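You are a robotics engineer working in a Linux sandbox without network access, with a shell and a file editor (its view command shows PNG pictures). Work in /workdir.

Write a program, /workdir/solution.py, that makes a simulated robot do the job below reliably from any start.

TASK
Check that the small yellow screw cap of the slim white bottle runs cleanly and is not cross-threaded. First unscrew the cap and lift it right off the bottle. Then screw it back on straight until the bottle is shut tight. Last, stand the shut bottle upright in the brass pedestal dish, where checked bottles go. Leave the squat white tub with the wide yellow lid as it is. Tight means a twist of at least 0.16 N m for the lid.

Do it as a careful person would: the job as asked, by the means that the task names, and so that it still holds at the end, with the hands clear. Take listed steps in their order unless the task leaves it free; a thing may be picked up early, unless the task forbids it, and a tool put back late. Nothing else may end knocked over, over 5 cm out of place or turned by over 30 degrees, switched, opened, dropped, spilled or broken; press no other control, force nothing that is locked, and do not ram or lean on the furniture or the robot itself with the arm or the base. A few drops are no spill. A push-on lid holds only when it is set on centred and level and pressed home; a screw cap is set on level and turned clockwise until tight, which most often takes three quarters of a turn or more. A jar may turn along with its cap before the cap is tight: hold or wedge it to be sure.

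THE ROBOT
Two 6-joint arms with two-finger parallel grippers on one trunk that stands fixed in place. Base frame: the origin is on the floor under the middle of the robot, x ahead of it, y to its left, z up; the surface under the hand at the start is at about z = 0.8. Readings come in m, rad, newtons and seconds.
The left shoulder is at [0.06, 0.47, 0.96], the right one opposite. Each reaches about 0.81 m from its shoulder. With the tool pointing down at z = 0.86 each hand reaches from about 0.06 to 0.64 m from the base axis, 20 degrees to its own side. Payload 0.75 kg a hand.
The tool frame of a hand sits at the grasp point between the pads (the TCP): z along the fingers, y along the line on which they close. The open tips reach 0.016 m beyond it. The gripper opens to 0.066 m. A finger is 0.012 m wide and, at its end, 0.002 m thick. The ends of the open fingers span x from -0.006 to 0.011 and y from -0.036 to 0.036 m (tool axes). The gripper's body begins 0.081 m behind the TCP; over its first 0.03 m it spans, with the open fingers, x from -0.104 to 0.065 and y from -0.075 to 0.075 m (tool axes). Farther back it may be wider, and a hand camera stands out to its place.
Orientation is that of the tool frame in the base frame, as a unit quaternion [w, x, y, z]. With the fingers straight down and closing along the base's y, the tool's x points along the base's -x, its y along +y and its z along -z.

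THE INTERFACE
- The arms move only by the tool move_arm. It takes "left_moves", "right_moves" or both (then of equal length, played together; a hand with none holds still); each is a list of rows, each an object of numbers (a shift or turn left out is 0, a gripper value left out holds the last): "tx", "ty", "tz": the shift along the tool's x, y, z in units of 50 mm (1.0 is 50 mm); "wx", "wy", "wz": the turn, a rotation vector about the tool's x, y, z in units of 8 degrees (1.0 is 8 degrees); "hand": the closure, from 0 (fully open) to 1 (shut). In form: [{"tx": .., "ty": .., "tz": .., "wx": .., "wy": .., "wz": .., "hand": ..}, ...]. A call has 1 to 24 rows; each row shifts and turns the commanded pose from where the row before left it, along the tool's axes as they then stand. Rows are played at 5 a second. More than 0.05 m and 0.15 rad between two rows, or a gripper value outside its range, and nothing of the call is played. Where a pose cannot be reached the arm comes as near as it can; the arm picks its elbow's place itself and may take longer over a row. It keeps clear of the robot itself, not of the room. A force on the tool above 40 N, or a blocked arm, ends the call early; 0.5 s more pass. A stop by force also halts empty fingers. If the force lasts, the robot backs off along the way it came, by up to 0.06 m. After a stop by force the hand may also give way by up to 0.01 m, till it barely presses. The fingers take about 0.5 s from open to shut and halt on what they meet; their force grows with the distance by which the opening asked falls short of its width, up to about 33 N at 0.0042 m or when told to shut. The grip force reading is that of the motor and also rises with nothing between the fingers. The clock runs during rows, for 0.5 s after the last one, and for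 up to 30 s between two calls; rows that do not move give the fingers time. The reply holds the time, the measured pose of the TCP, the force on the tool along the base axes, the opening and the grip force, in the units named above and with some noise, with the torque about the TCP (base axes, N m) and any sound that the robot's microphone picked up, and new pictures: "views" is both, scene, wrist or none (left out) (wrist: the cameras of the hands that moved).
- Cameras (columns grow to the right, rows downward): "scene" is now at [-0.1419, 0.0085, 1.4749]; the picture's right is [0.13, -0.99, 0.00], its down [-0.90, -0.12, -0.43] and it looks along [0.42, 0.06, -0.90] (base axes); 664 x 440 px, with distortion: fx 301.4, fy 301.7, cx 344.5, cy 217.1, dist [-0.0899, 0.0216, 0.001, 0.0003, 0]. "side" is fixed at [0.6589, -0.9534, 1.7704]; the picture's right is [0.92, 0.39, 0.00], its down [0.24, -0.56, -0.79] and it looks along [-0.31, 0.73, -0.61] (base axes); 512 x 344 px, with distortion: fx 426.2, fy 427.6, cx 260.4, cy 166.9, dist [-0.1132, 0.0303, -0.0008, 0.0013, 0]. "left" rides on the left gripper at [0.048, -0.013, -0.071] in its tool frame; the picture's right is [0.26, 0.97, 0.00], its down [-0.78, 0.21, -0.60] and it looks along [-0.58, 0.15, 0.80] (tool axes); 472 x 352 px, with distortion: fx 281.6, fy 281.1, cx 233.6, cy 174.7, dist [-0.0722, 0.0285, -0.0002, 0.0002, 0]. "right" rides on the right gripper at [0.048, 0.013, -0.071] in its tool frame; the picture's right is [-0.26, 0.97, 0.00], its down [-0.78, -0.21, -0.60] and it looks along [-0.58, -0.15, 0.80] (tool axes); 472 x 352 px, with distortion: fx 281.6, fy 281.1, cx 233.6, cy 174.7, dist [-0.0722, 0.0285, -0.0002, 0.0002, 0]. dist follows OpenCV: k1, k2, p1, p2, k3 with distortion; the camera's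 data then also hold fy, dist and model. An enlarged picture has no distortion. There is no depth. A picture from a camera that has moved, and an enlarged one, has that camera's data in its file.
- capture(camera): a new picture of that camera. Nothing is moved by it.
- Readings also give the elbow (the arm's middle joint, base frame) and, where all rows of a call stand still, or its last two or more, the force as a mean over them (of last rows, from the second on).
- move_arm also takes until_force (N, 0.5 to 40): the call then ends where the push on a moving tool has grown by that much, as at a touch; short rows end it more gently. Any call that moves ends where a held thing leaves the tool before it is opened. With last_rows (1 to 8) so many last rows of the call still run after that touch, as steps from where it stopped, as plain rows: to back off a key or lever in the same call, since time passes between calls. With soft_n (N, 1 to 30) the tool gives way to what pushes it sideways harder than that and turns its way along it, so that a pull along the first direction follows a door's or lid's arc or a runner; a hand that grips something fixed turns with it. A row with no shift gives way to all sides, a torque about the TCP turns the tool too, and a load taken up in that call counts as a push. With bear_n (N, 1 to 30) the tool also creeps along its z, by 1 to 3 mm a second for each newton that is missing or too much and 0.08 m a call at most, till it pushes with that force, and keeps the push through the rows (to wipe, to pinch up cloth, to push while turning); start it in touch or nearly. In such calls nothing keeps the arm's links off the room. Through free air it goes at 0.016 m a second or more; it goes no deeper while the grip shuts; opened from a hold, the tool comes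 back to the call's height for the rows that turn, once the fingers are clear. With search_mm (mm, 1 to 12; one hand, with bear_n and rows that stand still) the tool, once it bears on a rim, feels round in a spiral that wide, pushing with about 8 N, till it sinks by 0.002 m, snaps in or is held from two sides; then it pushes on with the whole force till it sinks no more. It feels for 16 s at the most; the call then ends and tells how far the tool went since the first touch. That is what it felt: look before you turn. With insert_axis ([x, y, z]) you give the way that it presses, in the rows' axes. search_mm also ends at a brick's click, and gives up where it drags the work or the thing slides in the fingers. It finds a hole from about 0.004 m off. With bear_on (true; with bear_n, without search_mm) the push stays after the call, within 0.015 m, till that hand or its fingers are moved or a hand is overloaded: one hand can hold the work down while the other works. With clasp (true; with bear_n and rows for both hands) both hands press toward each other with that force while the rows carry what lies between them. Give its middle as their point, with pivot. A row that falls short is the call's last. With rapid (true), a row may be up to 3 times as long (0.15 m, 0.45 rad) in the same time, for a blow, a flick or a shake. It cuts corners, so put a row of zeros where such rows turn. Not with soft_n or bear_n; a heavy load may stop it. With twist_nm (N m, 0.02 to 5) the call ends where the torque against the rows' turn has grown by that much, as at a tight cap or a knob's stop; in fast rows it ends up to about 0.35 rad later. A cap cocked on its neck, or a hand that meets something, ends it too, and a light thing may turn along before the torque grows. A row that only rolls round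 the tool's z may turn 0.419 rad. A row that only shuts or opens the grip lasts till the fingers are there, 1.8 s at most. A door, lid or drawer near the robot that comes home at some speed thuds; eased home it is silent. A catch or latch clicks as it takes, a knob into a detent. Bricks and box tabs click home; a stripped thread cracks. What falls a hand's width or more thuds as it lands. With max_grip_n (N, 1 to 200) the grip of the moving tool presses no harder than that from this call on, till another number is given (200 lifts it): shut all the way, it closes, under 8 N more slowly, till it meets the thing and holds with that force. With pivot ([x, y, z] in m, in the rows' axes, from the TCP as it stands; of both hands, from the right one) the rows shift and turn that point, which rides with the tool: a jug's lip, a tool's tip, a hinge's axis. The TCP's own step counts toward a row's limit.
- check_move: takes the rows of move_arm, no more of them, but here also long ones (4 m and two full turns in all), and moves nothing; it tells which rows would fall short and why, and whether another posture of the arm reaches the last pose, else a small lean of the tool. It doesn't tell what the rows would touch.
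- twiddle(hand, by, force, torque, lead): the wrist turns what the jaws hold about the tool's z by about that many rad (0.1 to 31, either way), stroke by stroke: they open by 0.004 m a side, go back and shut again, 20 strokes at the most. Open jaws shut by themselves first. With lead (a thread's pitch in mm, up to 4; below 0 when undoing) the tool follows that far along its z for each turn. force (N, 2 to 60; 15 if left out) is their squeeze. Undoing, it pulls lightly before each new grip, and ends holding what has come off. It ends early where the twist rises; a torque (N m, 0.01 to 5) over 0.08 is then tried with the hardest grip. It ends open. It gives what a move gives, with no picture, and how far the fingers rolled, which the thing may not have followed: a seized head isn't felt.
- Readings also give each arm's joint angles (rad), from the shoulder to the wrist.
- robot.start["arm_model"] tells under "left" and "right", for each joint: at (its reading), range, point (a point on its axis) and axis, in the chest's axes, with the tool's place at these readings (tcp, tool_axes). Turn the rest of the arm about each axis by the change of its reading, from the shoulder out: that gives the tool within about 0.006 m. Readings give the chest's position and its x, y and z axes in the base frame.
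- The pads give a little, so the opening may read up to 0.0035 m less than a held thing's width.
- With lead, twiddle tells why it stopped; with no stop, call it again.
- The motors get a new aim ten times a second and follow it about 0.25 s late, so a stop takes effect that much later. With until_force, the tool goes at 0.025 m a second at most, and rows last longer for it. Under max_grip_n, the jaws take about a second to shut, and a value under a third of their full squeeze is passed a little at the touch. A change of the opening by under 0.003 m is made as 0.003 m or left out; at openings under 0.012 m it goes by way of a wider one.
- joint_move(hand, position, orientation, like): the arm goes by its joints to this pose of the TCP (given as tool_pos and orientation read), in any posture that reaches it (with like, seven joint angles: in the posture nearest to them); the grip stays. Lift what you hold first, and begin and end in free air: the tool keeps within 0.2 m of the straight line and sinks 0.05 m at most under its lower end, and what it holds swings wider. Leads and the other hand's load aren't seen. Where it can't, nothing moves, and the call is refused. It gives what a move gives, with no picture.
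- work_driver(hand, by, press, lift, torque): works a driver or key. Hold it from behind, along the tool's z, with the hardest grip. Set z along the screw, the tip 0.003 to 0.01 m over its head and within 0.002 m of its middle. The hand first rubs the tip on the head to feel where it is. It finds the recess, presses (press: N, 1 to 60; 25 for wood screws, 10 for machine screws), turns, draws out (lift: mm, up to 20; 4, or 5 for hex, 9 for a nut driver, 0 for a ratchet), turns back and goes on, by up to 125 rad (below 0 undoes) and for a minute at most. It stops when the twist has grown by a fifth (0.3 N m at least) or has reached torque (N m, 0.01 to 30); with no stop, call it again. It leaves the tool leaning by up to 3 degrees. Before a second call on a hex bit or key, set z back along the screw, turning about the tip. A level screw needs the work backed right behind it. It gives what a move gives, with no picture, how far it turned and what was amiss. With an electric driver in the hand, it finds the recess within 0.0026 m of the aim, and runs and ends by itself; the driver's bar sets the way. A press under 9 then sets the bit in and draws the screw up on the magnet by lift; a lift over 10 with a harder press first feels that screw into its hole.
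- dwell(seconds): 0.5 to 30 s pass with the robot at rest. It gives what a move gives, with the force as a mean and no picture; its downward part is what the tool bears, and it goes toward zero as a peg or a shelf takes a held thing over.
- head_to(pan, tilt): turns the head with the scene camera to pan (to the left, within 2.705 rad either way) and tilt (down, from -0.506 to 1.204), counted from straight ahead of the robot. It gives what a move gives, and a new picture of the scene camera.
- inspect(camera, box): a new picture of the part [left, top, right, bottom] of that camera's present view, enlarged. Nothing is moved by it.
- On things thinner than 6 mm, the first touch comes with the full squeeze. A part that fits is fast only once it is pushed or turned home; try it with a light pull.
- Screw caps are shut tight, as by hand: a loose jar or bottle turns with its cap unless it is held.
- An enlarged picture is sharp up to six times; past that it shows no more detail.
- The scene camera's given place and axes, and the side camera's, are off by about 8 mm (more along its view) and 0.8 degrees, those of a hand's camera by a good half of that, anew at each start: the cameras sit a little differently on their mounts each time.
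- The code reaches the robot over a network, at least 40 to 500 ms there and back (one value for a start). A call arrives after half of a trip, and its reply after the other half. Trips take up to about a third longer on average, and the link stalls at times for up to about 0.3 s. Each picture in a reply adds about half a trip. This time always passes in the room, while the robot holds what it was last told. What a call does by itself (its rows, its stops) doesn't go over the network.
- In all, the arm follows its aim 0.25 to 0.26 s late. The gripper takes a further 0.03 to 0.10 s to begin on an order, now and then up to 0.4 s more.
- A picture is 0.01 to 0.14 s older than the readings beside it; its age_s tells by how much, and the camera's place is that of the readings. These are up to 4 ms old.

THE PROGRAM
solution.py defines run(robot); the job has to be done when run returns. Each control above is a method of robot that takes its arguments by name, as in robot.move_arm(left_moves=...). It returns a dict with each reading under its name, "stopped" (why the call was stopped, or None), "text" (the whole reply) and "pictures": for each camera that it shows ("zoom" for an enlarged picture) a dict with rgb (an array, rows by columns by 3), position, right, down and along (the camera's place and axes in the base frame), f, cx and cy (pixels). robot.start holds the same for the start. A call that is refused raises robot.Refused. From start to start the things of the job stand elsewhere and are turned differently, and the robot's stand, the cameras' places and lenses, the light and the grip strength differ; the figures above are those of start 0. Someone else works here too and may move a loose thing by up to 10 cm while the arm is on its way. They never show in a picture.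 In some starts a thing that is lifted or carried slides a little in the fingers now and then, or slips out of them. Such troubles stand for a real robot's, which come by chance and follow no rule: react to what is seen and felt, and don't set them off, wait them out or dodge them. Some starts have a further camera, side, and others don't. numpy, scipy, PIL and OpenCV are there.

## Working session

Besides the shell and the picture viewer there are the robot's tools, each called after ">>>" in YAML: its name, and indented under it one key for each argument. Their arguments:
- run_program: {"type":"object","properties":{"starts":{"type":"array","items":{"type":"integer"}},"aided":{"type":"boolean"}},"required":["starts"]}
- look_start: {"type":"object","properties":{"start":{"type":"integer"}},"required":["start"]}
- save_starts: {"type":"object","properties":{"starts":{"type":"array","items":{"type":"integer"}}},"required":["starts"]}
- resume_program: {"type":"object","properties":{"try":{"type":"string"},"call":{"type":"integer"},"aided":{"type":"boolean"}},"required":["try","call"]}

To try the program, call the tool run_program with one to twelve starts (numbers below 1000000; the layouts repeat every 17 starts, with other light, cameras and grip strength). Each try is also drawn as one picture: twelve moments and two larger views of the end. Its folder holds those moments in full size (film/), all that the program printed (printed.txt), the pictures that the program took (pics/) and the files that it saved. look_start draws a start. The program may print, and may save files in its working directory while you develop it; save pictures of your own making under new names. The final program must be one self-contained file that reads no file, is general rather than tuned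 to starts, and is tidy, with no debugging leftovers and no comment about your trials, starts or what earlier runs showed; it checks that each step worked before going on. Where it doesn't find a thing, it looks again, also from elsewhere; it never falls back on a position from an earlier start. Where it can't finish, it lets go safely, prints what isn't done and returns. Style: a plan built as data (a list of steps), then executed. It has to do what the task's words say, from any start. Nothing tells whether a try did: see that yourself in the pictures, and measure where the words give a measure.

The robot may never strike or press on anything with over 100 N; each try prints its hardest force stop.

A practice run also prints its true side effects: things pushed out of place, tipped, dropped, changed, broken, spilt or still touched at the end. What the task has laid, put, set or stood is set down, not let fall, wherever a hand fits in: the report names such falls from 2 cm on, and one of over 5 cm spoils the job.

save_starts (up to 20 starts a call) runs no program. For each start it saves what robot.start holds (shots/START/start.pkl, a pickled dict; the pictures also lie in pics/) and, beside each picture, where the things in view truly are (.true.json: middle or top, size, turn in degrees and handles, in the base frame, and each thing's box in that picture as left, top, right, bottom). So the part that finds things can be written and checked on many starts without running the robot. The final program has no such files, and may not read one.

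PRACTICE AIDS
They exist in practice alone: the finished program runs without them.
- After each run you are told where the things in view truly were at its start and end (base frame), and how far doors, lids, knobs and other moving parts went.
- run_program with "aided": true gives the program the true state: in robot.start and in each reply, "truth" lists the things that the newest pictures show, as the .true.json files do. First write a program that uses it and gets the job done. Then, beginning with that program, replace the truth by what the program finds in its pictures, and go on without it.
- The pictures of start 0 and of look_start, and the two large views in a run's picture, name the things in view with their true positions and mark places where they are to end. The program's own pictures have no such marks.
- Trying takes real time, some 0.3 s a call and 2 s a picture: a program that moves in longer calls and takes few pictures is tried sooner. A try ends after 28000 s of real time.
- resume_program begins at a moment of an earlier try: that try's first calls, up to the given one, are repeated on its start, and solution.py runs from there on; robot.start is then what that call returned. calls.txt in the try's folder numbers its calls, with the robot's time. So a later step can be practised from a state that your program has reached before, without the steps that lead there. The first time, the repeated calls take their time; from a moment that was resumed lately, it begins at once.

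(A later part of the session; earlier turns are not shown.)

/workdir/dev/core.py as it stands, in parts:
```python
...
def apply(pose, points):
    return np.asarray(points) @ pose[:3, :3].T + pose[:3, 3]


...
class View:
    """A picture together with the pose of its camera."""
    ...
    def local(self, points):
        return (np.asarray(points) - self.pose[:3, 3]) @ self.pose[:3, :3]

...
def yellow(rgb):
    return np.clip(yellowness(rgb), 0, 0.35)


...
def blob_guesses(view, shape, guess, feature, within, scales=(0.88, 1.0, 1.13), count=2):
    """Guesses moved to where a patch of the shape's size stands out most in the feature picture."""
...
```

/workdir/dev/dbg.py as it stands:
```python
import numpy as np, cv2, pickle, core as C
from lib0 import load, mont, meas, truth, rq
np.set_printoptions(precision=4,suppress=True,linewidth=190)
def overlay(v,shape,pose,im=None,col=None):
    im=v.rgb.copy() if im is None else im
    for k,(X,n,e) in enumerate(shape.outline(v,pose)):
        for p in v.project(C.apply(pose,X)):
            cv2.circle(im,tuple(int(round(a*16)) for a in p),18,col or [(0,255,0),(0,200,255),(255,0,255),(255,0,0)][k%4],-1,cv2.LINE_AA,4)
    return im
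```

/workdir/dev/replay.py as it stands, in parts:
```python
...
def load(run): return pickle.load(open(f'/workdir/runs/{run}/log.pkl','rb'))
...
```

```bash
cd /workdir/dev; cat fits.py; cat ctx.sh; cat sumr.py; cat devrun.py; cat ../solution.py; python3 fits.py 022_start15 31,49 2 460
```

```text
"""python3 fits.py RUN calls cols height : pictures with best fit overlays"""
import sys; sys.path.insert(0,'/workdir/dev')
from dbg import *
run,tags,cols,h=sys.argv[1],sys.argv[2].split(','),int(sys.argv[3]),int(sys.argv[4])
import glob
run=sorted(glob.glob(f'/workdir/runs/{run}*'))[0].split('/')[-1]
log=load(run); ims=[];names=[]
for t in tags:
    l=log[int(t)-1]
    for p in l['r']['pictures'].values():
        im=p['rgb'].copy(); best={}
        for nm,pose,guess,res,sh in l.get('fits',[]):
            if nm and (nm not in best or sh.sum()>best[nm][0]): best[nm]=(sh.sum(),pose,res)
        if len(sys.argv)<6:
            for nm,(_,pose,res) in best.items(): overlay(C.View(p,pose),getattr(C,nm),res,im)
        ims.append(im); names.append(f"{t} {l['kw'].get('camera')}")
mont(ims,cols,h,names=names)
#!/bin/sh
# ctx.sh RUN pattern before after
grep -v 'fit .*scene\|  spot' /workdir/runs/$1/out.txt | awk '/ fit /{k=$2; if(k==p){held=$0;next}} {if(held){print held;held=""}} / fit /{p=$2;held=$0;next} {print}' | grep -E -B$3 -A$4 -- "$2" | cut -c1-${5:-185}
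"""python3 sumr.py 022 : one line or so per try"""
import sys,glob,re
for d in sorted(glob.glob(f'/workdir/runs/{sys.argv[1]}_*'),key=lambda d:int(d.split('start')[1])):
    try: L=open(d+'/out.txt').read().split('\n')
    except OSError: print(d,'no trace'); continue
    g=[' '.join(l.split()[1:]).replace('left','l').replace('right','r').replace('0.0','') for l in L if l.startswith('GRASP')]
    t=[re.search(r' t(\d+)',l) for l in L if l.startswith('STEP')][-1][1]
    tw=[]
    for i,l in enumerate(L):
        if l.startswith('STEP') and 'let go of the shut' in l: tw=[re.search(r'tw (\S+)',x)[1] for x in L[i-4:i] if ' tw ' in x]
    pecks=sum('descend' in l and ' w2' in l for l in L)
    drops=sum('descend' in l and ' w4' in l for l in L)
    jumps=sum('out of reach' in l for l in L)
    end=[l for l in L if l.startswith('END')]
    print(d.split('/')[-1],'t',t,'|',', '.join(g),'| tw',*tw,'pecks',pecks,'sets',drops,'jumps',jumps,'|',end and end[0][19:].split(' dish')[0])
    for l in L:
        if l.startswith('PRINT') and 'Done' not in l or 'Error' in l: print('     ',l[6:170])
"""dev only: runs core with tracing"""
import core as C, numpy as np, functools, traceback
from spy import *
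import replay
def mm(v): return np.round(np.array(v)*1e3,1)
def deg(v): return np.round(np.degrees(v),1)
def install(S):
    def wrap(owner,name,after=None,before=None):
        f=getattr(owner,name)
        @functools.wraps(f)
        def g(*a,**k):
            if before: before(*a,**k)
            r=f(*a,**k)
            if after: after(r,*a,**k)
            return r
        setattr(owner,name,g); return g
    def afit(r,view,shape,guess,*a,**k):
        nm=[n for n in dir(C) if getattr(C,n) is shape]
        S.log[-1].setdefault('fits',[]).append((nm and nm[0],view.pose.copy(),guess,r[0],r[1]))
        if nm: P('      fit',len(S.log),S.log[-1]['kw'].get('camera'),nm[0],'d',mm(C.apply(r[0],shape.middle)-C.apply(guess,shape.middle)),'at',mm(r[0][:3,3]),'tilt',deg(r[0][:2,2]),np.round(r[1],2))
    def tru():
        b,c,d=(S.T.get(k) for k in('bottle','lid','dish'))
        if not(b and c and d): return ''
        ax=np.array(c['centre'])-b['centre']; ax/=C.norm(ax)
        return 'true foot-seat %s tilt %s dish %s'%(mm(np.array(b['centre'])-.0665*ax-d['centre']-[0,0,.022]),b['tilt'],mm(d['centre']))
    wrap(C,'fit',afit)
    wrap(C,'find_mount',lambda r,v,w:P('  mount',None if r is None else mm((r-v.pose)[:3,3])))
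    wrap(C,'cheapest',lambda r,*a,**k:P('  place',r))
    wrap(C,'bench_front',lambda r,*a,**k:P('  front',round(r,3)))
    wrap(C.Arm,'reach',lambda r,arm,goal,*a,**k:S.st(arm,'  reach '+str(mm(arm.pose[:3,3]-goal[:3,3]))))
    wrap(C.Arm,'grip',lambda r,arm,w,*a,**k:S.st(arm,'  grip F%.0f'%arm.reading('grasp_force')) if w==0 and not k else None)
    wrap(C.Arm,'plumb',lambda r,arm,*a:P('  plumb',mm(r[:3,3]),'skew',deg(C.turn_of(arm.skew))))
    wrap(C.Arm,'descend',lambda r,arm,g,h:S.st(arm,f'  descend {r} {mm(arm.pose[:3,3]-g[:3,3])}'))
    wrap(C.Arm,'park',lambda r,arm:S.st(arm,'  parked'))
    wrap(C.Head,'spot',lambda r,h,t:P('  spot',t.name,r,h.places.get(t),'offset',mm(h.offset)))
    wrap(C.Job,'grasp',before=lambda j,arm,p:P('GRASP',arm.hand,round(np.degrees(p.pitch)),round(np.degrees(p.veer)),p.height))
    wrap(C.Job,'spin',lambda r,j,*a,**k:S.st(j.capper,'    spin'))
    wrap(C.Job,'sight_neck',lambda r,j:P('  neck',mm(j.on_neck[:3,3])))
    wrap(C.Job,'sight_bottle',lambda r,j:P('  held',r,'w%.0f'%(j.holder.width*1e3),mm(j.held[:3,3]-j.sag*C.UP),'tilt',deg(j.held[:2,2]),'grip at',mm(-C.apply(np.linalg.inv(j.in_hand),[0,0,0])[2]),tru()))
    wrap(C.Job,'sight_dish',lambda r,j:P('  foot-seat',mm(j.held[:3,3]-j.sag*C.UP-j.seat),tru()))
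    def step(s):
        def act(j): P('STEP',len(S.log),s.name,'t%.0f'%S.last['time']); s.action(j)
        return s._replace(action=act)
    C.PLAN[:]=[step(s) for s in C.PLAN]
    return tru
def run(robot,prefix=None,exp=None):
    S=Spy(robot,prefix,exp is not None); tru=install(S)
    C.print=lambda *a:(P('PRINT',*a),print(*a))
    jobs=[]; init=C.Job.__init__
    def ini(j,r): jobs.append(j); init(j,r)
    C.Job.__init__=ini
    try:
        try: C.run(S)
        except Takeover:
            for l,aim in replay.aims(S.log): pass
            for h in aim: jobs[0].arms[h].aim=aim[h]
            exp(jobs[0],S)
        P('END',tru())
    except Exception: P(traceback.format_exc()); raise
    finally: S.save()
import sys; sys.path.insert(0,'/workdir/dev')
from devrun import run
```

View /tmp/a.png

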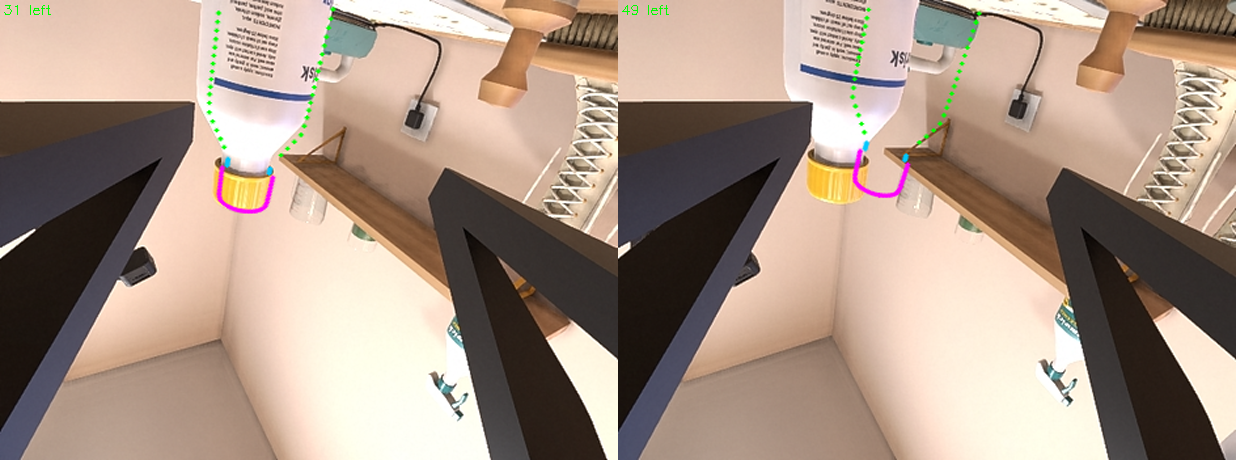

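```bash
cd /workdir/dev; sed -n '1,/not where it stood/p' ../runs/022_start15/out.txt | grep -v 'scene' | tail -22 | cut -c1-200; cat dbg.py; cat spy.py | head -70
```

```text
STEP 15 find the bottle, the dish and the tub t12
 spot bottle True [0.389 -0.1883 0.8  ] offset [0. 0. 0.]
 spot dish True [0.3991 0.1121 0.8  ] offset [0. 0. 0.]
 spot tub True [0.4109 -0.3674 0.8  ] offset [0. 0. 0.]
 front 0.26
STEP 22 take hold of the bottle t13
 place None
GRASP left 7 0 0.074
24  reach [0.3 -0.5 -2.3] l t22 p (327.2 -64.5 967.7) dp (-0.5 3.3 -10.1) q6 -0.00 tw 0.00 w66.0 B (393 -182 866) y129 t0 C (393 -182 927) y129 t0
 spot bottle True [0.389 -0.1883 0.8  ] offset [0. 0. 0.]
 spot dish True [0.3989 0.1118 0.8  ] offset [0. 0. 0.]
 spot tub True [0.4109 -0.3674 0.8  ] offset [0. 0. 0.]
   fit 28 left BOTTLE d [2.4 4. 0.4] at [400.5 -167.8 789.4] tilt [-1.7 -3.9] [0.96 0.  1. ]
   fit 28 left BOTTLE d [-0.6 7.3 -8.8] at [400.5 -167.8 789.4] tilt [-1.7 -3.9] [0.96 0.  0.99]
   fit 28 left BOTTLE d [10.1 10.7 11.4] at [399.6 -168.2 812. ] tilt [-0.5 -7.9] [0.71 0.17 0.36]
 plumb [395.3 -179.6 794.7] skew [-3.9 1.7 0. ]
   >> 29 move_arm ["left hand out of reach, approached as far as the arm can: row 5 (row 5: the arm can't take that pose from this posture; short by 0.006 m and 0.052 rad)"]
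30  reach [-1.4 -0.8 -2.4] l t26 p (358 -109.5 881) dp (-2.9 -1 -5) q6 -0.05 tw -0.01 w66.0 B (393 -182 866) y129 t0 C (393 -182 927) y129 t0
   fit 31 left BOTTLE d [-10.3 -10.4 -1.6] at [385.3 -217.4 802.5] tilt [0. 1.2] [0.39 0.33 0.8 ]
   fit 31 left BOTTLE d [-5.1 -19.3 -4. ] at [407.6 -208.6 804.6] tilt [-2.8 -2.9] [0.26 0.3 0.5 ]
   fit 31 left BOTTLE d [ 4.2 -19.2 -6.4] at [395.2 -202.  788.5] tilt [3.5 2.7] [0.28 0.5 0.32]
PRINT Could not take hold of the bottle: the bottle is not where it stood. Trying again.
import numpy as np, cv2, pickle, core as C
from lib0 import load, mont, meas, truth, rq
np.set_printoptions(precision=4,suppress=True,linewidth=190)
def overlay(v,shape,pose,im=None,col=None):
    im=v.rgb.copy() if im is None else im
    for k,(X,n,e) in enumerate(shape.outline(v,pose)):
        for p in v.project(C.apply(pose,X)):
            cv2.circle(im,tuple(int(round(a*16)) for a in p),18,col or [(0,255,0),(0,200,255),(255,0,255),(255,0,0)][k%4],-1,cv2.LINE_AA,4)
    return im
"""dev only: wraps robot, logs every call; can serve the first calls from an earlier log"""
import numpy as np, pickle, time, glob
np.set_printoptions(precision=4,suppress=True,linewidth=200)
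_f=None; MUTE=[False]
def P(*a):
    global _f
    if MUTE[0]: return
    if _f is None: _f=open('out.txt','w')
    print(' '.join(map(str,a)).replace('[ ','[').replace('  ',' ') if not str(a[0]).startswith('Trace') else a[0],file=_f,flush=True)
def truth(r,name):
    for t in r.get('truth') or []:
        if name in t['name'] and 'centre' in t and (name!='lid' or t['size'][0]<.04) and not t['name'].startswith('goal') and (name!='bottle' or 'micellar' in t['name']): return t
class Takeover(BaseException): pass
class Spy:
    def __init__(s,robot,prefix=None,takeover=False):
        s._r=robot; s.start=robot.start; s.Refused=robot.Refused; s.log=[]; s.tag=''; s.T={}; s.prefix=[]; s.takeover=takeover
        if prefix:
            d=sorted(glob.glob(f'/workdir/runs/{prefix[0]}*'))[0]
            s.prefix=pickle.load(open(d+'/log.pkl','rb'))[:prefix[1]]
            try: s.start=pickle.load(open(d+'/start.pkl','rb'))
            except OSError: s.start=pickle.load(open('/workdir/shots/%s/start.pkl'%d.split('start')[1],'rb'))
            MUTE[0]=True
        s.last=s.start; s._t(s.start)
    def _t(s,r):
        for n in ('bottle','lid','dish'):
            t=truth(r,n)
            if t: s.T[n]=t
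    def __getattr__(s,name):
        def g(**kw):
            n=len(s.log)
            if n<len(s.prefix):
                assert s.prefix[n]['call']==name,(n,name,s.prefix[n]['call'])
                r=s.prefix[n]['r']
                if n==len(s.prefix)-1:
                    MUTE[0]=False
                    if 'left_tool_pos' in r and 'left_tool_pos' in s._r.start: r=dict(s._r.start,text=r['text'],stopped=r['stopped'])
            else:
                if s.takeover: s.takeover=False; raise Takeover()
                r=getattr(s._r,name)(**kw)
            s._t(r)
            if 'left_tool_pos' in r: s.last=r
            s.log.append(dict(call=name,kw=kw,tag=s.tag,r=r,last={k:v for k,v in s.last.items() if k!='pictures'},T=dict(s.T)))
            x=[l for l in r['text'].split('\n') if l and not any(l.startswith(k) for k in('left_','right_','time','chest','head','left joints','right joints'))]
            if x and name not in('inspect','capture'): P('     >>',len(s.log),name,x)
            return r
        return g
    def save(s): pickle.dump(s.log,open('log.pkl','wb')); pickle.dump(s.start,open('start.pkl','wb'))
    def st(s,arm,tag=''):
        m=lambda v:'(%s)'%' '.join('%g'%round(a*1e3,1) for a in v)
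        f=lambda t: t and '%s y%d t%d'%(m(t['centre']),t['yaw'],t['tilt'])
        P(len(s.log),tag,arm.hand[0],'t%.0f'%s.last['time'],'p',m(arm.pose[:3,3]),'dp',m(arm.pose[:3,3]-arm.aim[:3,3]),'q6 %.2f'%arm.joints[5],'tw %.2f'%arm.twist,'w%.1f'%(arm.width*1e3),'B',f(s.T.get('bottle')),'C',f(s.T.get('lid')))
```

```bash
cd /workdir/dev; cat > t1.py <<'E'
from dbg import *
import sys,glob
for run,calls in (('022_start15',(28,31,49)),('022_start19',(80,)),('022_start8',(59,))):
    log=load(run)
    for c in calls:
        l=log[c-1]; hand=l['kw']['camera']; p=l['r']['pictures']['zoom']
        nm,pose,guess,res,sh=l['fits'][-1]
        v=C.View(p,pose)
        print(run,c,hand,np.round(l['last'][hand+'_joint angles'],2),p['rgb'].shape,round(p['f']))
        for tilt in (.02,.04,.06,.1):
            out=[]
            for start in C.blob_guesses(v,C.CAP,guess,C.yellow(v.smooth),.02)+[guess]:
                mid=C.apply(start,C.CAP.middle)
                r,s=C.fit(v,C.BOTTLE,start,mid,.08*v.local(mid)[2],(tilt,tilt,1e-4),(40,12))
                out.append('d%s t%s %s'%(np.round((C.apply(r,[0,0,.07])-C.apply(guess,[0,0,.07]))*1e3),np.round(np.degrees(r[:2,2]),1),np.round(s,2)))
            print('   ',tilt,' | '.join(out))
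E
python3 t1.py
```

```text
022_start15 28 left [ 1.11  0.55  0.    1.16 -0.    0.95 -0.  ] (351, 472, 3) 275
    0.02 d[  9.  16. -11.] t[-1.8 -3.7] [0.96 0.   1.  ] | d[  9.  16. -11.] t[-1.8 -3.7] [0.96 0.   1.  ] | d[ 6. 19. 12.] t[-3.8  0.8] [0.58 0.   0.56]
    0.04 d[  9.  16. -11.] t[-1.7 -3.8] [0.96 0.   1.  ] | d[  9.  16. -11.] t[-1.7 -3.8] [0.97 0.   1.  ] | d[ 8. 14. 16.] t[-2.7 -3.7] [0.67 0.08 0.27]
    0.06 d[  9.  16. -11.] t[-1.7 -3.9] [0.97 0.   0.99] | d[  9.  16. -11.] t[-1.7 -3.9] [0.96 0.   0.99] | d[ 8. 14. 15.] t[-2.4 -4. ] [0.65 0.08 0.29]
    0.1 d[  9.  16. -11.] t[-1.7 -3.9] [0.97 0.   1.  ] | d[  9.  16. -11.] t[-1.7 -3.9] [0.97 0.   0.99] | d[10. 12. 13.] t[-0.4 -6.8] [0.69 0.17 0.39]
022_start15 31 left [ 1.09  0.76  0.    1.63 -0.02 -0.64 -0.05] (351, 472, 3) 267
    0.02 d[-22. -16.  -4.] t[2.1 0.2] [0.89 0.67 0.98] | d[-22. -16.  -4.] t[2.1 0.2] [0.89 0.67 0.98] | d[  6. -23.  -4.] t[0.6 0.5] [0.36 0.17 0.24]
    0.04 d[-22. -16.  -3.] t[ 2.3 -0.1] [0.89 0.58 0.98] | d[-22. -16.  -3.] t[ 2.3 -0.1] [0.89 0.67 0.98] | d[  4. -19.  -6.] t[3.8 3. ] [0.32 0.67 0.34]
    0.06 d[-22. -16.  -3.] t[ 2.4 -0.2] [0.89 0.67 0.98] | d[-22. -16.  -3.] t[ 2.4 -0.2] [0.89 0.67 0.98] | d[  3. -18.  -7.] t[3.8 3.3] [0.34 0.58 0.31]
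    0.1 d[-22. -16.  -3.] t[ 2.4 -0.3] [0.89 0.58 0.98] | d[-22. -16.  -3.] t[ 2.4 -0.3] [0.89 0.67 0.98] | d[  4. -20.  -7.] t[3. 5.] [0.36 0.58 0.33]
022_start15 49 left [ 1.09  0.76  0.    1.63  0.01 -0.65 -0.07] (351, 472, 3) 267
    0.02 d[-29. -20.  -2.] t[2.7 1. ] [0.92 0.5  0.96] | d[ 12.   4. -21.] t[0.4 0.3] [0.57 0.17 0.35] | d[  3. -26.  -1.] t[-1.8 -0.8] [0.37 0.58 0.19]
    0.04 d[-29. -20.  -2.] t[2.7 1. ] [0.92 0.5  0.96] | d[ 12.   4. -20.] t[1.6 0.8] [0.63 0.34 0.3 ] | d[ 11.   5. -19.] t[-1.4 -1.6] [0.6  0.02 0.19]
    0.06 d[-29. -20.  -2.] t[2.8 1. ] [0.92 0.5  0.96] | d[ 12.   5. -21.] t[1.9 0.4] [0.61 0.26 0.31] | d[ 12.   5. -19.] t[-0.8 -0.6] [0.6  0.02 0.2 ]
    0.1 d[-29. -20.  -2.] t[2.8 1.1] [0.92 0.5  0.96] | d[ 12.   4. -21.] t[0.4 1. ] [0.62 0.18 0.33] | d[  5. -31.   6.] t[-5.6  1.2] [0.26 0.25 0.54]
022_start19 80 left [ 1.22  0.76  0.    1.7   0.01 -0.8  -0.07] (351, 472, 3) 281
    0.02 d[-27.  -3.   6.] t[ 2.3 -0.4] [0.88 0.33 0.96] | d[  9. -28.  22.] t[0.7 0.4] [0.2  0.   0.23] | d[-5. -3. 20.] t[ 0.2 -0. ] [0.17 0.08 0.24]
    0.04 d[-27.  -3.   6.] t[ 2.4 -0.7] [0.9  0.33 0.96] | d[  6. -22.  18.] t[1.3 1.2] [0.2  0.01 0.24] | d[-8.  6. 19.] t[ 0.5 -0.2] [0.17 0.17 0.19]
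    0.06 d[-27.  -3.   6.] t[ 2.4 -0.8] [0.9  0.33 0.96] | d[  5. -21.  15.] t[1.3 1.7] [0.21 0.   0.25] | d[-3. -5.  5.] t[4.2 1. ] [0.18 0.08 0.26]
    0.1 d[-27.  -3.   6.] t[ 2.4 -0.8] [0.9  0.33 0.96] | d[  7. -24.  18.] t[-0.6  4.7] [0.23 0.   0.28] | d[-6.  1.  4.] t[ 6.  -0.1] [0.22 0.01 0.17]
022_start8 59 left [ 1.31  0.75  0.    1.71 -2.11  1.04  2.45] (351, 472, 3) 267
    0.02 d[ -9. -14.  21.] t[0.2 2.6] [0.93 0.42 0.95] | d[49. 13.  6.] t[0.6 1.7] [0.73 0.33 0.71] | d[ -9. -14.  21.] t[0.1 2.6] [0.93 0.5  0.95]
    0.04 d[ -9. -14.  21.] t[-0.1  2.8] [0.93 0.5  0.95] | d[50. 13. 11.] t[1.6 1.2] [0.75 0.25 0.73] | d[ -9. -14.  21.] t[-0.1  2.8] [0.93 0.5  0.95]
    0.06 d[ -9. -14.  21.] t[-0.2  2.8] [0.93 0.33 0.95] | d[51. 14. 32.] t[0.4 2.1] [0.74 0.17 0.29] | d[ -9. -14.  21.] t[-0.2  2.9] [0.93 0.33 0.95]
    0.1 d[ -9. -14.  21.] t[-0.2  2.8] [0.96 0.33 0.95] | d[49. 14. 31.] t[-0.9  2.4] [0.74 0.25 0.27] | d[ -9. -14.  21.] t[-0.3  2.9] [0.96 0.33 0.95]
```

```bash
cd /workdir/dev; sh ctx.sh 022_start15 'GRASP' 0 17 | head -75
```

```text
GRASP left 7 0 0.074
24  reach [0.3 -0.5 -2.3] l t22 p (327.2 -64.5 967.7) dp (-0.5 3.3 -10.1) q6 -0.00 tw 0.00 w66.0 B (393 -182 866) y129 t0 C (393 -182 927) y129 t0
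 spot bottle True [0.389 -0.1883 0.8  ] offset [0. 0. 0.]
 spot dish True [0.3989 0.1118 0.8  ] offset [0. 0. 0.]
 spot tub True [0.4109 -0.3674 0.8  ] offset [0. 0. 0.]
   fit 28 left BOTTLE d [10.1 10.7 11.4] at [399.6 -168.2 812. ] tilt [-0.5 -7.9] [0.71 0.17 0.36]
 plumb [395.3 -179.6 794.7] skew [-3.9 1.7 0. ]
   >> 29 move_arm ["left hand out of reach, approached as far as the arm can: row 5 (row 5: the arm can't take that pose from this posture; short by 0.006 m and 0.052 rad)"]
30  reach [-1.4 -0.8 -2.4] l t26 p (358 -109.5 881) dp (-2.9 -1 -5) q6 -0.05 tw -0.01 w66.0 B (393 -182 866) y129 t0 C (393 -182 927) y129 t0
   fit 31 left BOTTLE d [ 4.2 -19.2 -6.4] at [395.2 -202.  788.5] tilt [3.5 2.7] [0.28 0.5 0.32]
PRINT Could not take hold of the bottle: the bottle is not where it stood. Trying again.
34  reach [0.9 0.2 -3.7] l t30 p (339.2 -69.3 890) dp (-1.2 1.8 -27.5) q6 -0.05 tw 0.05 w66.0 B (393 -182 866) y129 t0 C (393 -182 927) y129 t0
36  parked l t35 p (303.7 499.9 1094.9) dp (3.7 -0.1 -5.1) q6 -0.12 tw 0.04 w66.0 B (393 -182 866) y129 t0 C (393 -182 927) y129 t0
STEP 36 find the bottle, the dish and the tub t35
 spot bottle True [0.3953 -0.1796 0.8  ] offset [6.3 8.7 0. ]
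 spot dish True [0.4054 0.1208 0.8  ] offset [6.3 8.7 0. ]
 spot tub True [0.4172 -0.3587 0.8  ] offset [6.3 8.7 0. ]
 front 0.266
--
GRASP left 7 0 0.074
42  reach [0.5 -0.7 -2.4] l t44 p (332.1 -56.9 967.6) dp (0 3.3 -10.2) q6 -0.00 tw -0.02 w66.0 B (393 -182 866) y129 t0 C (393 -182 927) y129 t0
 spot bottle True [0.3953 -0.1796 0.8  ] offset [6.3 8.7 0. ]
 spot dish True [0.4054 0.1206 0.8  ] offset [6.3 8.7 0. ]
 spot tub True [0.4173 -0.3587 0.8  ] offset [6.3 8.7 0. ]
   fit 46 left BOTTLE d [ 3.1  7.3 -11.7] at [400.3 -167.6 788.5] tilt [-1.6 -3.9] [0.97 0.  0.96]
 plumb [395.4 -179.7 794.7] skew [-3.9 1.6 0. ]
48  reach [1.1 -0.  0.4] l t49 p (360.7 -108.8 883.7) dp (-2.5 3.6 -10.1) q6 -0.07 tw -0.02 w66.0 B (393 -182 866) y129 t0 C (393 -182 927) y129 t0
   fit 49 left BOTTLE d [ 7.5 -36.5  8.5] at [406.5 -214.6 803.3] tilt [-3. -1.3] [0.26 0.58 0.48]
PRINT Could not take hold of the bottle: the bottle is not where it stood. Trying again.
52  reach [0.7 0.7 -2.3] l t53 p (340.8 -68.6 894.7) dp (-0.4 2.7 -26.1) q6 -0.07 tw -0.06 w66.0 B (393 -182 866) y129 t0 C (393 -182 927) y129 t0
54  parked l t58 p (303.5 500 1094.8) dp (3.5 0 -5.2) q6 -0.13 tw 0.03 w66.0 B (393 -182 866) y129 t0 C (393 -182 927) y129 t0
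STEP 54 find the bottle, the dish and the tub t58
 spot bottle True [0.3955 -0.1797 0.8  ] offset [6.5 8.6 0. ]
 spot dish True [0.4056 0.1207 0.8  ] offset [6.5 8.6 0. ]
 spot tub True [0.4174 -0.3588 0.8  ] offset [6.5 8.6 0. ]
 front 0.266
STEP 58 take hold of the bottle t59
--
GRASP left 7 0 0.074
60  reach [-2. -1.1 -0.1] l t67 p (329.7 -57.4 969.9) dp (-2.4 3 -7.9) q6 0.01 tw 0.04 w66.0 B (393 -182 866) y129 t0 C (393 -182 927) y129 t0
 spot bottle True [0.3955 -0.1797 0.8  ] offset [6.5 8.6 0. ]
 spot dish True [0.4055 0.1205 0.8  ] offset [6.5 8.6 0. ]
 spot tub True [0.4174 -0.3588 0.8  ] offset [6.5 8.6 0. ]
   fit 64 left BOTTLE d [ 3.  7.6 -11.4] at [400.4 -167.6 788.8] tilt [-1.6 -3.8] [0.96 0.  1. ]
 plumb [395.5 -179.6 794.7] skew [-3.8 1.6 0. ]
   >> 65 move_arm ["left hand out of reach, approached as far as the arm can: row 5 (row 5: the arm can't take that pose from this posture; short by 0.007 m and 0.052 rad)"]
66  reach [-0.7 -0. -2.9] l t71 p (358.9 -108.7 880.4) dp (-3.2 -0.7 -5.5) q6 -0.04 tw -0.01 w66.0 B (393 -182 866) y129 t0 C (393 -182 927) y129 t0
   fit 67 left BOTTLE d [ 2. -22.3  1.7] at [400.2 -200.8 796.4] tilt [-2.3 -0.9] [0.34 0.38 0.46]
 plumb [381.9 -179.1 787.1] skew [-5.8 3.3 0. ]
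68  reach [1.8 1.3 -2.9] l t73 p (349.4 -106.1 872.8) dp (-0.9 3.5 -31.2) q6 -0.10 tw -0.04 w66.0 B (393 -182 866) y129 t0 C (393 -182 927) y129 t0
   fit 69 left BOTTLE d [10.6 -8.5 -7.6] at [393.3 -188.  779.5] tilt [-0.7 0.3] [0.29 0.22 0.3 ]
 plumb [366.4 -199.3 793.3] skew [-3.9 -1.7 -0.2]
71  reach [-0.1 -0.3 -3.9] l t76 p (333.4 -127.2 878.1) dp (-2 2.2 -32.1) q6 -0.00 tw 0.03 w66.0 B (393 -182 866) y129 t0 C (393 -182 927) y129 t0
   fit 72 left BOTTLE d [2.1 0.6 -1. ] at [368.4 -198.9 792.3] tilt [0. 0.1] [0.97 0.5 0.93]
 plumb [368.5 -198.8 792.4] skew [-3.9 -1.6 -0.2]
75  reach [-0.8 0.4 -0.6] l t81 p (349 -157.5 865.8) dp (0.1 5 -36.2) q6 0.01 tw 0.04 w66.0 B (393 -182 866) y129 t0 C (393 -182 927) y129 t0
--
GRASP right 30 -40 0.064
204  reach [-0.2 -0.3 1.1] r t250 p (247 -202.3 971.1) dp (-0.1 -1.5 -0.2) q6 1.46 tw -0.05 w66.0 B (390 -184 866) y129 t0 C (390 -184 928) y-33 t0
 spot bottle True [0.3684 -0.1993 0.8  ] offset [-17.4 -9.2  0. ]
 spot dish True [0.3817 0.1029 0.8  ] offset [-17.4 -9.2  0. ]
 spot tub False [0.3935 -0.3765 0.8  ] offset [-17.4 -9.2  0. ]
   fit 213 right BOTTLE d [19.6 11.7 -1.1] at [388.1 -186.6 798.9] tilt [-0. -0.8] [0.97 0.  1. ]
 plumb [388. -189.  798.6] skew [-0.8 0.  0. ]
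214  reach [-0.5 1.4 -1.3] r t254 p (316.8 -187.8 897.3) dp (-0 -0.2 -2.2) q6 2.42 tw -0.02 w66.0 B (390 -184 866) y129 t0 C (390 -184 928) y-33 t0
   fit 215 right BOTTLE d [0.4 0.3 -0.2] at [386. -187.7 798.5] tilt [2. -0.8] [0.98 0.67 0.98]
 plumb [389.5 -189.1 801.1] skew [-1.6 -2.1 -0. ]
216  reach [-0.7 -1.1 -0.9] r t256 p (343.8 -189.8 864.2) dp (-2.3 -4.1 -3.4) q6 2.52 tw -0.07 w66.0 B (390 -184 866) y129 t0 C (390 -184 928) y-33 t0
   fit 217 right BOTTLE d [-1.  0.6 -1.1] at [390.1 -188.9 800. ] tilt [-1.3 0.3] [0.87 0.83 0.98]
 plumb [388.6 -188.5 799. ] skew [-1.5 -0.6 0. ]
218  reach [-0.7 0.6 -0.3] r t259 p (384.9 -187.9 862.7) dp (-2.7 -2.2 -3.1) q6 2.52 tw 0.08 w66.0 B (390 -184 866) y129 t0 C (390 -184 928) y-33 t0
221  grip F29 r t263 p (385 -188 862.1) dp (-1 -2.1 -3.7) q6 2.52 tw -0.02 w46.7 B (390 -184 866) y129 t0 C (390 -184 928) y-33 t0
   fit 222 right BOTTLE d [0.9 0.8 0.1] at [388.6 -187.3 799.1] tilt [0.8 -0.3] [0.86 0.42 0.91]
 held True w47 [388.6 -187.3 800.1] tilt [0.8 -0.3] grip at -63.0 true foot-seat [-14. -302.  -60.5] tilt 0 dish [404. 118. 838.]
224  reach [0.1 1. 0.9] r t268 p (384.2 -186.6 967.8) dp (-2.5 -0.7 -19.1) q6 2.08 tw -0.04 w46.7 B (390 -184 973) y129 t1 C (389 -184 1034) y-33 t1
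```

```bash
cd /workdir/dev; sed -n '/STEP.*lift the cap/,/STEP.*screw the cap tight/p' ../runs/022_start8/out.txt | cut -c1-175 | head -50
```

```text
STEP 186 lift the cap right off t282
187  reach [1.6 1.3 -3.5] r t284 p (351.4 -93.7 951.3) dp (1.7 0.4 -4.5) q6 -2.83 tw -0.05 w26.4 B (338 -87 868) y-16 t6 C (349 -93 944) y116 t12
188  reach [2.1 1.5 -5.3] r t288 p (353.5 -92.2 989.5) dp (2.4 0.4 -27.5) q6 -2.80 tw -0.03 w26.4 B (338 -87 868) y-16 t6 C (352 -92 983) y116 t11
   fit 189 right CAP d [-0.3 -0.2 -0.3] at [333.4 -83.1 857. ] tilt [8.5 -4. ] [0.98]
   fit 189 right OPEN_BOTTLE d [1.9 -4.8 0.3] at [342.3 -95.2 800.1] tilt [1.4 -1. ] [0.85 0.76]
 neck [345.5 -97.1 948.8]
STEP 189 set the cap back on straight t288
191  reach [0.9 -0. -1.1] r t293 p (346.4 -97.1 967.7) dp (4.3 0.9 -22.8) q6 -2.72 tw -0.02 w26.2 B (338 -87 868) y-16 t6 C (345 -98 960) y136 t3
   fit 192 right CAP d [-0.2 -0.3 -0.5] at [346.6 -98.8 833.2] tilt [-0.1 0.6] [0.96]
   fit 192 right OPEN_BOTTLE d [-2.1 3.3 0.4] at [342.1 -93.1 800.5] tilt [1.1 -0.9] [0.85 0.54]
 neck [344.7 -94.9 949.3]
198  descend True [1.7 -0.4 1.3] r t302 p (346.4 -95.3 950.6) dp (2.7 -1.1 -1.7) q6 -2.72 tw 0.07 w26.2 B (338 -87 868) y-16 t6 C (345 -96 943) y135 t4
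204  descend False [0.6 -1.  1.7] r t311 p (345.3 -95.9 951) dp (3.3 -0.3 -14.6) q6 -2.72 tw 0.04 w25.9 B (338 -87 868) y-16 t6 C (344 -96 943) y128 t5
210  descend False [-0.8 0.7 1.6] r t320 p (344.7 -94.2 950.9) dp (0.9 0.9 -14) q6 -2.72 tw 0.00 w25.9 B (338 -87 868) y-16 t6 C (344 -94 943) y127 t4
216  descend False [-0.5 0.4 -1.1] r t329 p (343.5 -94.1 948.2) dp (1.9 0.8 -14.4) q6 -2.72 tw 0.02 w25.9 B (338 -87 868) y-16 t6 C (343 -94 941) y128 t4
218  reach [3. 0.7 1.4] r t332 p (347.7 -94.2 970.7) dp (3.6 0.5 -19.4) q6 -2.71 tw 0.03 w25.9 B (338 -88 868) y-16 t6 C (347 -95 963) y127 t4
   fit 219 right CAP d [-0.4 -0.2 -0.5] at [348.5 -94.7 836.2] tilt [-0.4 0.1] [0.94]
   fit 219 right OPEN_BOTTLE d [-1.5 0.6 0. ] at [342.5 -93.8 800.5] tilt [0.6 -0.7] [0.8 0.7]
 neck [344.1 -95.2 949.4]
225  descend False [0.6 -0.6 1.2] r t342 p (344.9 -96.6 950.6) dp (3.4 -0.2 -12.5) q6 -2.71 tw -0.01 w25.9 B (338 -87 868) y-16 t6 C (344 -97 943) y127 t5
231  descend True [0.3 1.1 1.5] r t350 p (344.6 -93.4 950.9) dp (2 1.2 -11.2) q6 -2.72 tw -0.01 w25.9 B (338 -87 868) y-16 t6 C (344 -94 943) y127 t5
237  descend False [-0.2 0.5 1.2] r t359 p (343.2 -95.2 950.6) dp (2.7 0.3 -15) q6 -2.71 tw -0.00 w25.9 B (338 -87 868) y-16 t6 C (342 -96 943) y127 t5
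243  descend True [-0.1 0.5 1.3] r t368 p (345.7 -94.7 950.7) dp (2.6 1.2 -11) q6 -2.71 tw 0.04 w25.9 B (338 -87 868) y-16 t6 C (345 -95 943) y127 t5
245  reach [-1.1 1.1 -1.5] r t372 p (343 -94.1 967.9) dp (1.3 1.4 -22.6) q6 -2.72 tw -0.05 w25.9 B (338 -88 868) y-16 t6 C (342 -94 960) y127 t4
   fit 246 right CAP d [-0.4 -0.2 -0.5] at [340.7 -93.7 833.4] tilt [1. -0.2] [0.95]
   fit 246 right OPEN_BOTTLE d [-1.1 1.1 0.2] at [342.3 -93.9 800.6] tilt [0.6 -0.5] [0.86 0.63]
 neck [343.6 -94.8 949.6]
252  descend False [-0.2 0.4 -0.4] r t381 p (343.7 -92.7 949.2) dp (1.3 1.3 -14.1) q6 -2.72 tw -0.01 w25.9 B (338 -88 868) y-16 t6 C (342 -93 942) y127 t4
258  descend False [0.3 -0.1 0.1] r t390 p (342.3 -94.3 949.7) dp (2.3 -0.1 -15.1) q6 -2.71 tw -0.06 w25.9 B (338 -87 868) y-16 t6 C (341 -94 942) y127 t5
264  descend False [0.7 1. 0.8] r t399 p (343.5 -95.3 950.4) dp (2.8 -0.3 -14.5) q6 -2.72 tw 0.00 w25.9 B (338 -87 868) y-16 t6 C (342 -95 943) y127 t5
270  descend True [-0.2 0.6 0.7] r t408 p (344.7 -95.3 950.3) dp (1.7 2.1 -2.4) q6 -2.72 tw 0.02 w25.9 B (338 -87 868) y-16 t5 C (343 -96 943) y128 t4
272  reach [1.9 0.2 0.1] r t412 p (345.5 -94.6 969.7) dp (3 -0.2 -24.6) q6 -2.70 tw -0.01 w25.9 B (338 -88 868) y-16 t5 C (344 -95 962) y127 t4
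   fit 273 right CAP d [-0.3 -0.2 -0.5] at [345.8 -95.2 835.2] tilt [-0.2 0.2] [0.95]
   fit 273 right OPEN_BOTTLE d [-0.4 0.4 -0.7] at [342.8 -94.4 799.9] tilt [0.3 -0.2] [0.83 0.66]
 neck [343.7 -94.6 948.8]
279  descend True [0.2 0.7 2. ] r t421 p (345.2 -92.8 950.8) dp (1.5 1.5 -9.1) q6 -2.70 tw 0.01 w25.9 B (338 -87 868) y-16 t5 C (344 -93 943) y127 t5
285  descend False [-0.7 -0.1 -1.7] r t430 p (342.1 -93.3 947.1) dp (1.5 -1 -16.9) q6 -2.70 tw 0.03 w25.9 B (338 -87 868) y-16 t5 C (341 -94 940) y127 t5
291  descend False [0.3 0.7 1.7] r t439 p (342.4 -94.5 950.5) dp (2.4 -0.1 -14.4) q6 -2.70 tw 0.01 w25.9 B (338 -87 868) y-16 t5 C (341 -95 943) y127 t5
297  descend True [0.3 0.5 1.5] r t447 p (344.2 -95.8 950.3) dp (2.5 0.9 -12.1) q6 -2.71 tw 0.02 w25.9 B (338 -87 868) y-16 t5 C (343 -96 943) y126 t5
298  reach [0.7 0.2 0.8] r t449 p (344.4 -94.4 969.6) dp (0.5 -2.5 -21.3) q6 -2.70 tw 0.01 w25.9 B (338 -88 868) y-16 t5 C (343 -95 962) y127 t4
   fit 299 right CAP d [-0.3 -0.2 -0.5] at [343.7 -93.8 835.1] tilt [0.3 -0.3] [0.95]
   fit 299 right OPEN_BOTTLE d [-0.3 -0.1 0.7] at [343.1 -95.2 800.6] tilt [0.2 0.3] [0.83 0.71]
 neck [343.5 -94.3 949.5]
305  descend False [-0.3 0.3 1. ] r t459 p (343.2 -94 950.5) dp (1.8 1 -14) q6 -2.70 tw -0.00 w25.9 B (338 -87 868) y-16 t5 C (342 -95 943) y127 t4
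311  descend False [-0.3 0.2 1.1] r t468 p (343.2 -94.1 950.6) dp (2.3 0.2 -14.3) q6 -2.70 tw -0.01 w25.9 B (338 -88 868) y-16 t5 C (342 -94 943) y127 t5
317  descend False [0.3 -0.3 1. ] r t476 p (344.6 -94.6 950.5) dp (2.9 -0.7 -14.1) q6 -2.70 tw 0.01 w25.9 B (338 -87 868) y-16 t5 C (343 -95 943) y127 t4
323  descend True [1.3 0.6 0.6] r t485 p (344.1 -93.3 950.1) dp (1.8 0.9 -0.2) q6 -2.69 tw 0.05 w25.9 B (338 -87 867) y-16 t4 C (343 -94 943) y126 t4
325  reach [2.8 0.8 2.4] r t489 p (346.3 -93.5 971.9) dp (3.6 -0.2 -22.2) q6 -2.70 tw -0.03 w25.9 B (338 -87 868) y-17 t4 C (345 -94 964) y127 t4
   fit 326 right CAP d [-0.3 -0.2 -0.5] at [347.2 -93.1 837.4] tilt [-0.4 -0.3] [0.95]
   fit 326 right OPEN_BOTTLE d [-0. -0.5 -0.2] at [343.6 -96.1 800.4] tilt [-0.2 0.9] [0.8 0.59]
```

```bash
cd /workdir/dev; sh ctx.sh 022_start8 'GRASP' 0 400 | sed -n '1,/STEP.*lift the cap/p' | grep -v 'spot\|front\|parked' | tail -72 | cut -c1-160 | grep -v 'spin' 
```

```text
   fit 78 left BOTTLE d [0.2 -0.7 0.1] at [410.4 -80.3 792.4] tilt [-0.3 0.6] [0.88 0.83 0.95]
 plumb [409.4 -78.7 791.5] skew [-6.3 1.7 -0. ]
80  reach [0.1 -0.3 -0.4] l t111 p (408.1 -76.4 855.1) dp (-3.7 7.8 -36.9) q6 -0.13 tw -0.04 w66.0 B (417 -77 866) y-8 t0 C (417 -77 927) y-8 t0
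83  grip F32 l t116 p (408.1 -77.2 856.9) dp (-2.2 2.3 -8.9) q6 -0.14 tw -0.12 w46.2 B (412 -79 867) y-9 t0 C (412 -79 928) y-9 t0
   fit 84 left BOTTLE d [-0.6 -0.7 -0.9] at [409.2 -79.8 790.6] tilt [-0.3 0.3] [0.83 0.17 0. ]
 held True w46 [409.2 -79.8 799.1] tilt [-0.3 0.3] grip at -66.4 true foot-seat [ 63. -287.  -59.5] tilt 0 dish [349. 208. 838.]
86  reach [-0.1 -1.1 0.2] l t122 p (408.4 -78.7 963) dp (-0.2 1.7 -43.4) q6 -0.11 tw -0.06 w46.1 B (409 -83 973) y-10 t1 C (410 -82 1034) y-10 t1
   fit 87 left BOTTLE d [0.4 -0.2 0.9] at [408.6 -81.2 897.5] tilt [0.8 0.1] [0.92 0.17 0. ]
 held True w46 [408.6 -81.2 906. ] tilt [0.8 0.1] grip at -65.5 true foot-seat [ 58.9 -292.1  46.5] tilt 1 dish [349. 208. 838.]
91  reach [-1.7 -1.1 -0.2] l t127 p (334.3 -78.5 961.8) dp (-2.2 -0.7 -33.9) q6 -0.12 tw -0.03 w46.1 B (335 -83 972) y-16 t1 C (334 -82 1033) y-16 t1
   fit 92 left BOTTLE d [-0.1 0.1 -0.3] at [335.2 -81.6 896. ] tilt [-0.2 0.5] [0.92 0.25 0. ]
 held True w46 [335.2 -81.6 904.5] tilt [-0.2 0.5] grip at -65.8 true foot-seat [-12.9 -292.1  45.5] tilt 1 dish [349. 208. 838.]
94  reach [-0.2 0. -3.5] l t132 p (335.9 -77.5 883.8) dp (-2.6 6.3 -35.4) q6 -0.12 tw 0.08 w46.1 B (338 -82 894) y-15 t0 C (338 -82 955) y-15 t0
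   fit 95 left BOTTLE d [-0.  0.1 -0. ] at [336.5 -79.3 817.9] tilt [0.1 -0.5] [0.85 0.25 0. ]
 held True w46 [336.5 -79.3 826.4] tilt [0.1 -0.5] grip at -65.9 true foot-seat [-11. -290.  -32.5] tilt 0 dish [349. 208. 838.]
107  descend True [2.2 -3.5 -0.1] l t151 p (338.3 -81.1 857.2) dp (0.8 -0.2 0.5) q6 -0.12 tw 0.09 w46.1 B (341 -85 867) y-15 t0 C (341 -85 928) y-15 t0
111  reach [-2.1 -0.9 -3.4] l t157 p (324.5 -52.8 893.5) dp (-3.9 0.4 -26.9) q6 -0.12 tw -0.02 w66.0 B (342 -85 866) y-15 t0 C (342 -85 927) y-15 t0
GRASP left 7 0 0.074
119  reach [-0.6 -0.3 -0. ] l t171 p (270.4 36.9 970) dp (-1.7 4.2 -7.1) q6 0.00 tw 0.04 w66.0 B (342 -85 866) y-15 t0 C (342 -85 927) y-15 t0
   fit 123 left BOTTLE d [10.4 12.4 -13.9] at [346. -69.1 786.5] tilt [-3.1 -5.2] [0.97 0.  0.96]
 plumb [336.2 -85.6 793.1] skew [-5.2 3.1 0. ]
   >> 124 move_arm ["left hand out of reach, approached as far as the arm can: row 4 (row 4: the arm can't take that pose from this posture; short by 0.007 m an
125  reach [-1.5 -1.7 -0.1] l t177 p (300.3 -15.6 881.7) dp (-3.2 -1.8 -2.3) q6 -0.08 tw -0.03 w66.0 B (342 -85 866) y-15 t0 C (342 -85 927) y-15 t0
   fit 126 left BOTTLE d [0.4 -6.6 -5.7] at [336.3 -89.5 787.5] tilt [0.2 -2.3] [0.93 0.58 0.96]
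 plumb [336.7 -93.1 790.3] skew [-7.4 2.9 -0.1]
127  reach [-0.2 1.6 -3.2] l t180 p (317.4 -50.7 861.1) dp (-2.2 4.1 -7.8) q6 -0.12 tw -0.05 w66.0 B (342 -85 866) y-15 t0 C (342 -85 927) y-15 t0
   fit 128 left BOTTLE d [-11.1 -4.1 -1. ] at [324. -98.6 789.3] tilt [1.3 1.2] [0.85 0.33 0.91]
 plumb [325.6 -97.1 788.6] skew [-6.3 1.7 -0.1]
129  reach [-2.1 -1.3 -1.2] l t182 p (305 -57.4 861.4) dp (-1.6 4 -8.3) q6 -0.07 tw -0.04 w66.0 B (342 -85 866) y-15 t0 C (342 -85 927) y-15 t0
   fit 130 left BOTTLE d [0.5 -0.7 -0.6] at [326.2 -98. 788.1] tilt [-0.1 0.2] [0.9 0.25 0.89]
 plumb [326.1 -97.8 788. ] skew [-6.1 1.8 -0.1]
133  reach [-0. -0. -1.8] l t188 p (324.9 -95.1 860.2) dp (-0.8 4 -29.5) q6 -0.08 tw 0.07 w66.0 B (342 -85 866) y-15 t0 C (342 -85 927) y-15 t0
136  grip F32 l t193 p (324.3 -95.4 861.4) dp (-1 2.2 -7.3) q6 -0.07 tw 0.03 w45.6 B (337 -87 867) y-17 t0 C (337 -87 928) y-17 t0
   fit 137 left BOTTLE d [-0.6 -0.6 -1.5] at [327.2 -99.3 786.6] tilt [-1.4 0.7] [0.85 0.  0.92]
 held True w46 [327.2 -99.3 798.6] tilt [-1.4 0.7] grip at -74.9 true foot-seat [-12. -295.  -59.5] tilt 0 dish [349. 208. 838.]
STEP 137 grip the cap t193
143  reach [2.9 3.1 -1.6] r t209 p (330.1 -96.2 1013.4) dp (4.7 1.9 -17.9) q6 2.80 tw -0.03 w46.0 B (338 -88 867) y-17 t0 C (337 -88 928) y-17 t0
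   fit 144 right BOTTLE d [-3.8 -2.7 -36. ] at [314.9 -107.1 764.7] tilt [7.2 4.3] [0.44 0.  0.79]
 plumb [336.5 -86.9 798.9] skew [0.1 1.2 0. ]
146  reach [0.5 -0.8 -5.1] r t214 p (337 -87.7 958.8) dp (1.4 1.3 -18.9) q6 2.81 tw 0.00 w46.0 B (338 -88 867) y-17 t0 C (337 -88 928) y-17 t0
   fit 147 right BOTTLE d [0.4 -0.4 0.6] at [336.7 -87.3 799.6] tilt [0.2 0. ] [0.81 0.  0.99]
 plumb [337.2 -87.2 799.6] skew [0.1 1. 0. ]
149  reach [-0.7 0.8 -2.2] r t218 p (336.5 -86.4 942.4) dp (1.6 0.5 -18.3) q6 2.81 tw -0.02 w46.0 B (338 -88 867) y-16 t0 C (337 -88 928) y-16 t0
   fit 150 right BOTTLE d [0.4 0.1 0.2] at [337.9 -87. 799.8] tilt [-0.2 -0.1] [0.77 0.  0.98]
 plumb [337.2 -87.2 799.8] skew [0.1 1.3 -0. ]
154  reach [0.6 1.3 -2.2] r t227 p (337.8 -85.9 931.6) dp (-0.1 -3.1 -24.6) q6 2.82 tw 0.01 w46.0 B (338 -88 867) y-16 t0 C (337 -88 928) y-16 t0
156  grip F33 r t230 p (338.4 -85.5 932.8) dp (-0.9 -1.7 -10.8) q6 2.81 tw -0.04 w26.3 B (338 -88 867) y-16 t0 C (337 -88 928) y-16 t0
STEP 156 unscrew the cap t230
169  reach [-0.1 0.2 -0.1] r t254 p (337.1 -87 937.7) dp (1.8 0.1 -21.6) q6 2.82 tw -0.02 w42.2 B (338 -87 868) y-16 t5 C (341 -92 930) y163 t5
   fit 170 right BOTTLE d [0.7 0.2 2.7] at [334. -82.5 802.8] tilt [3.3 -3.8] [0.63 0.  0.96]
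 plumb [341.9 -91.4 802.8] skew [-3.7 -2.1 -0. ]
173  reach [-0.1 0.3 0.5] r t260 p (341.8 -91.1 937.3) dp (1.9 -0.7 -19.8) q6 2.75 tw 0.01 w42.2 B (338 -87 868) y-16 t5 C (341 -92 930) y163 t5
175  grip F33 r t262 p (342.2 -91.1 937.7) dp (-1.1 -1.9 -11.5) q6 2.74 tw -0.01 w26.4 B (338 -87 868) y-17 t5 C (341 -92 930) y163 t5
STEP 186 lift the cap right off t282
```

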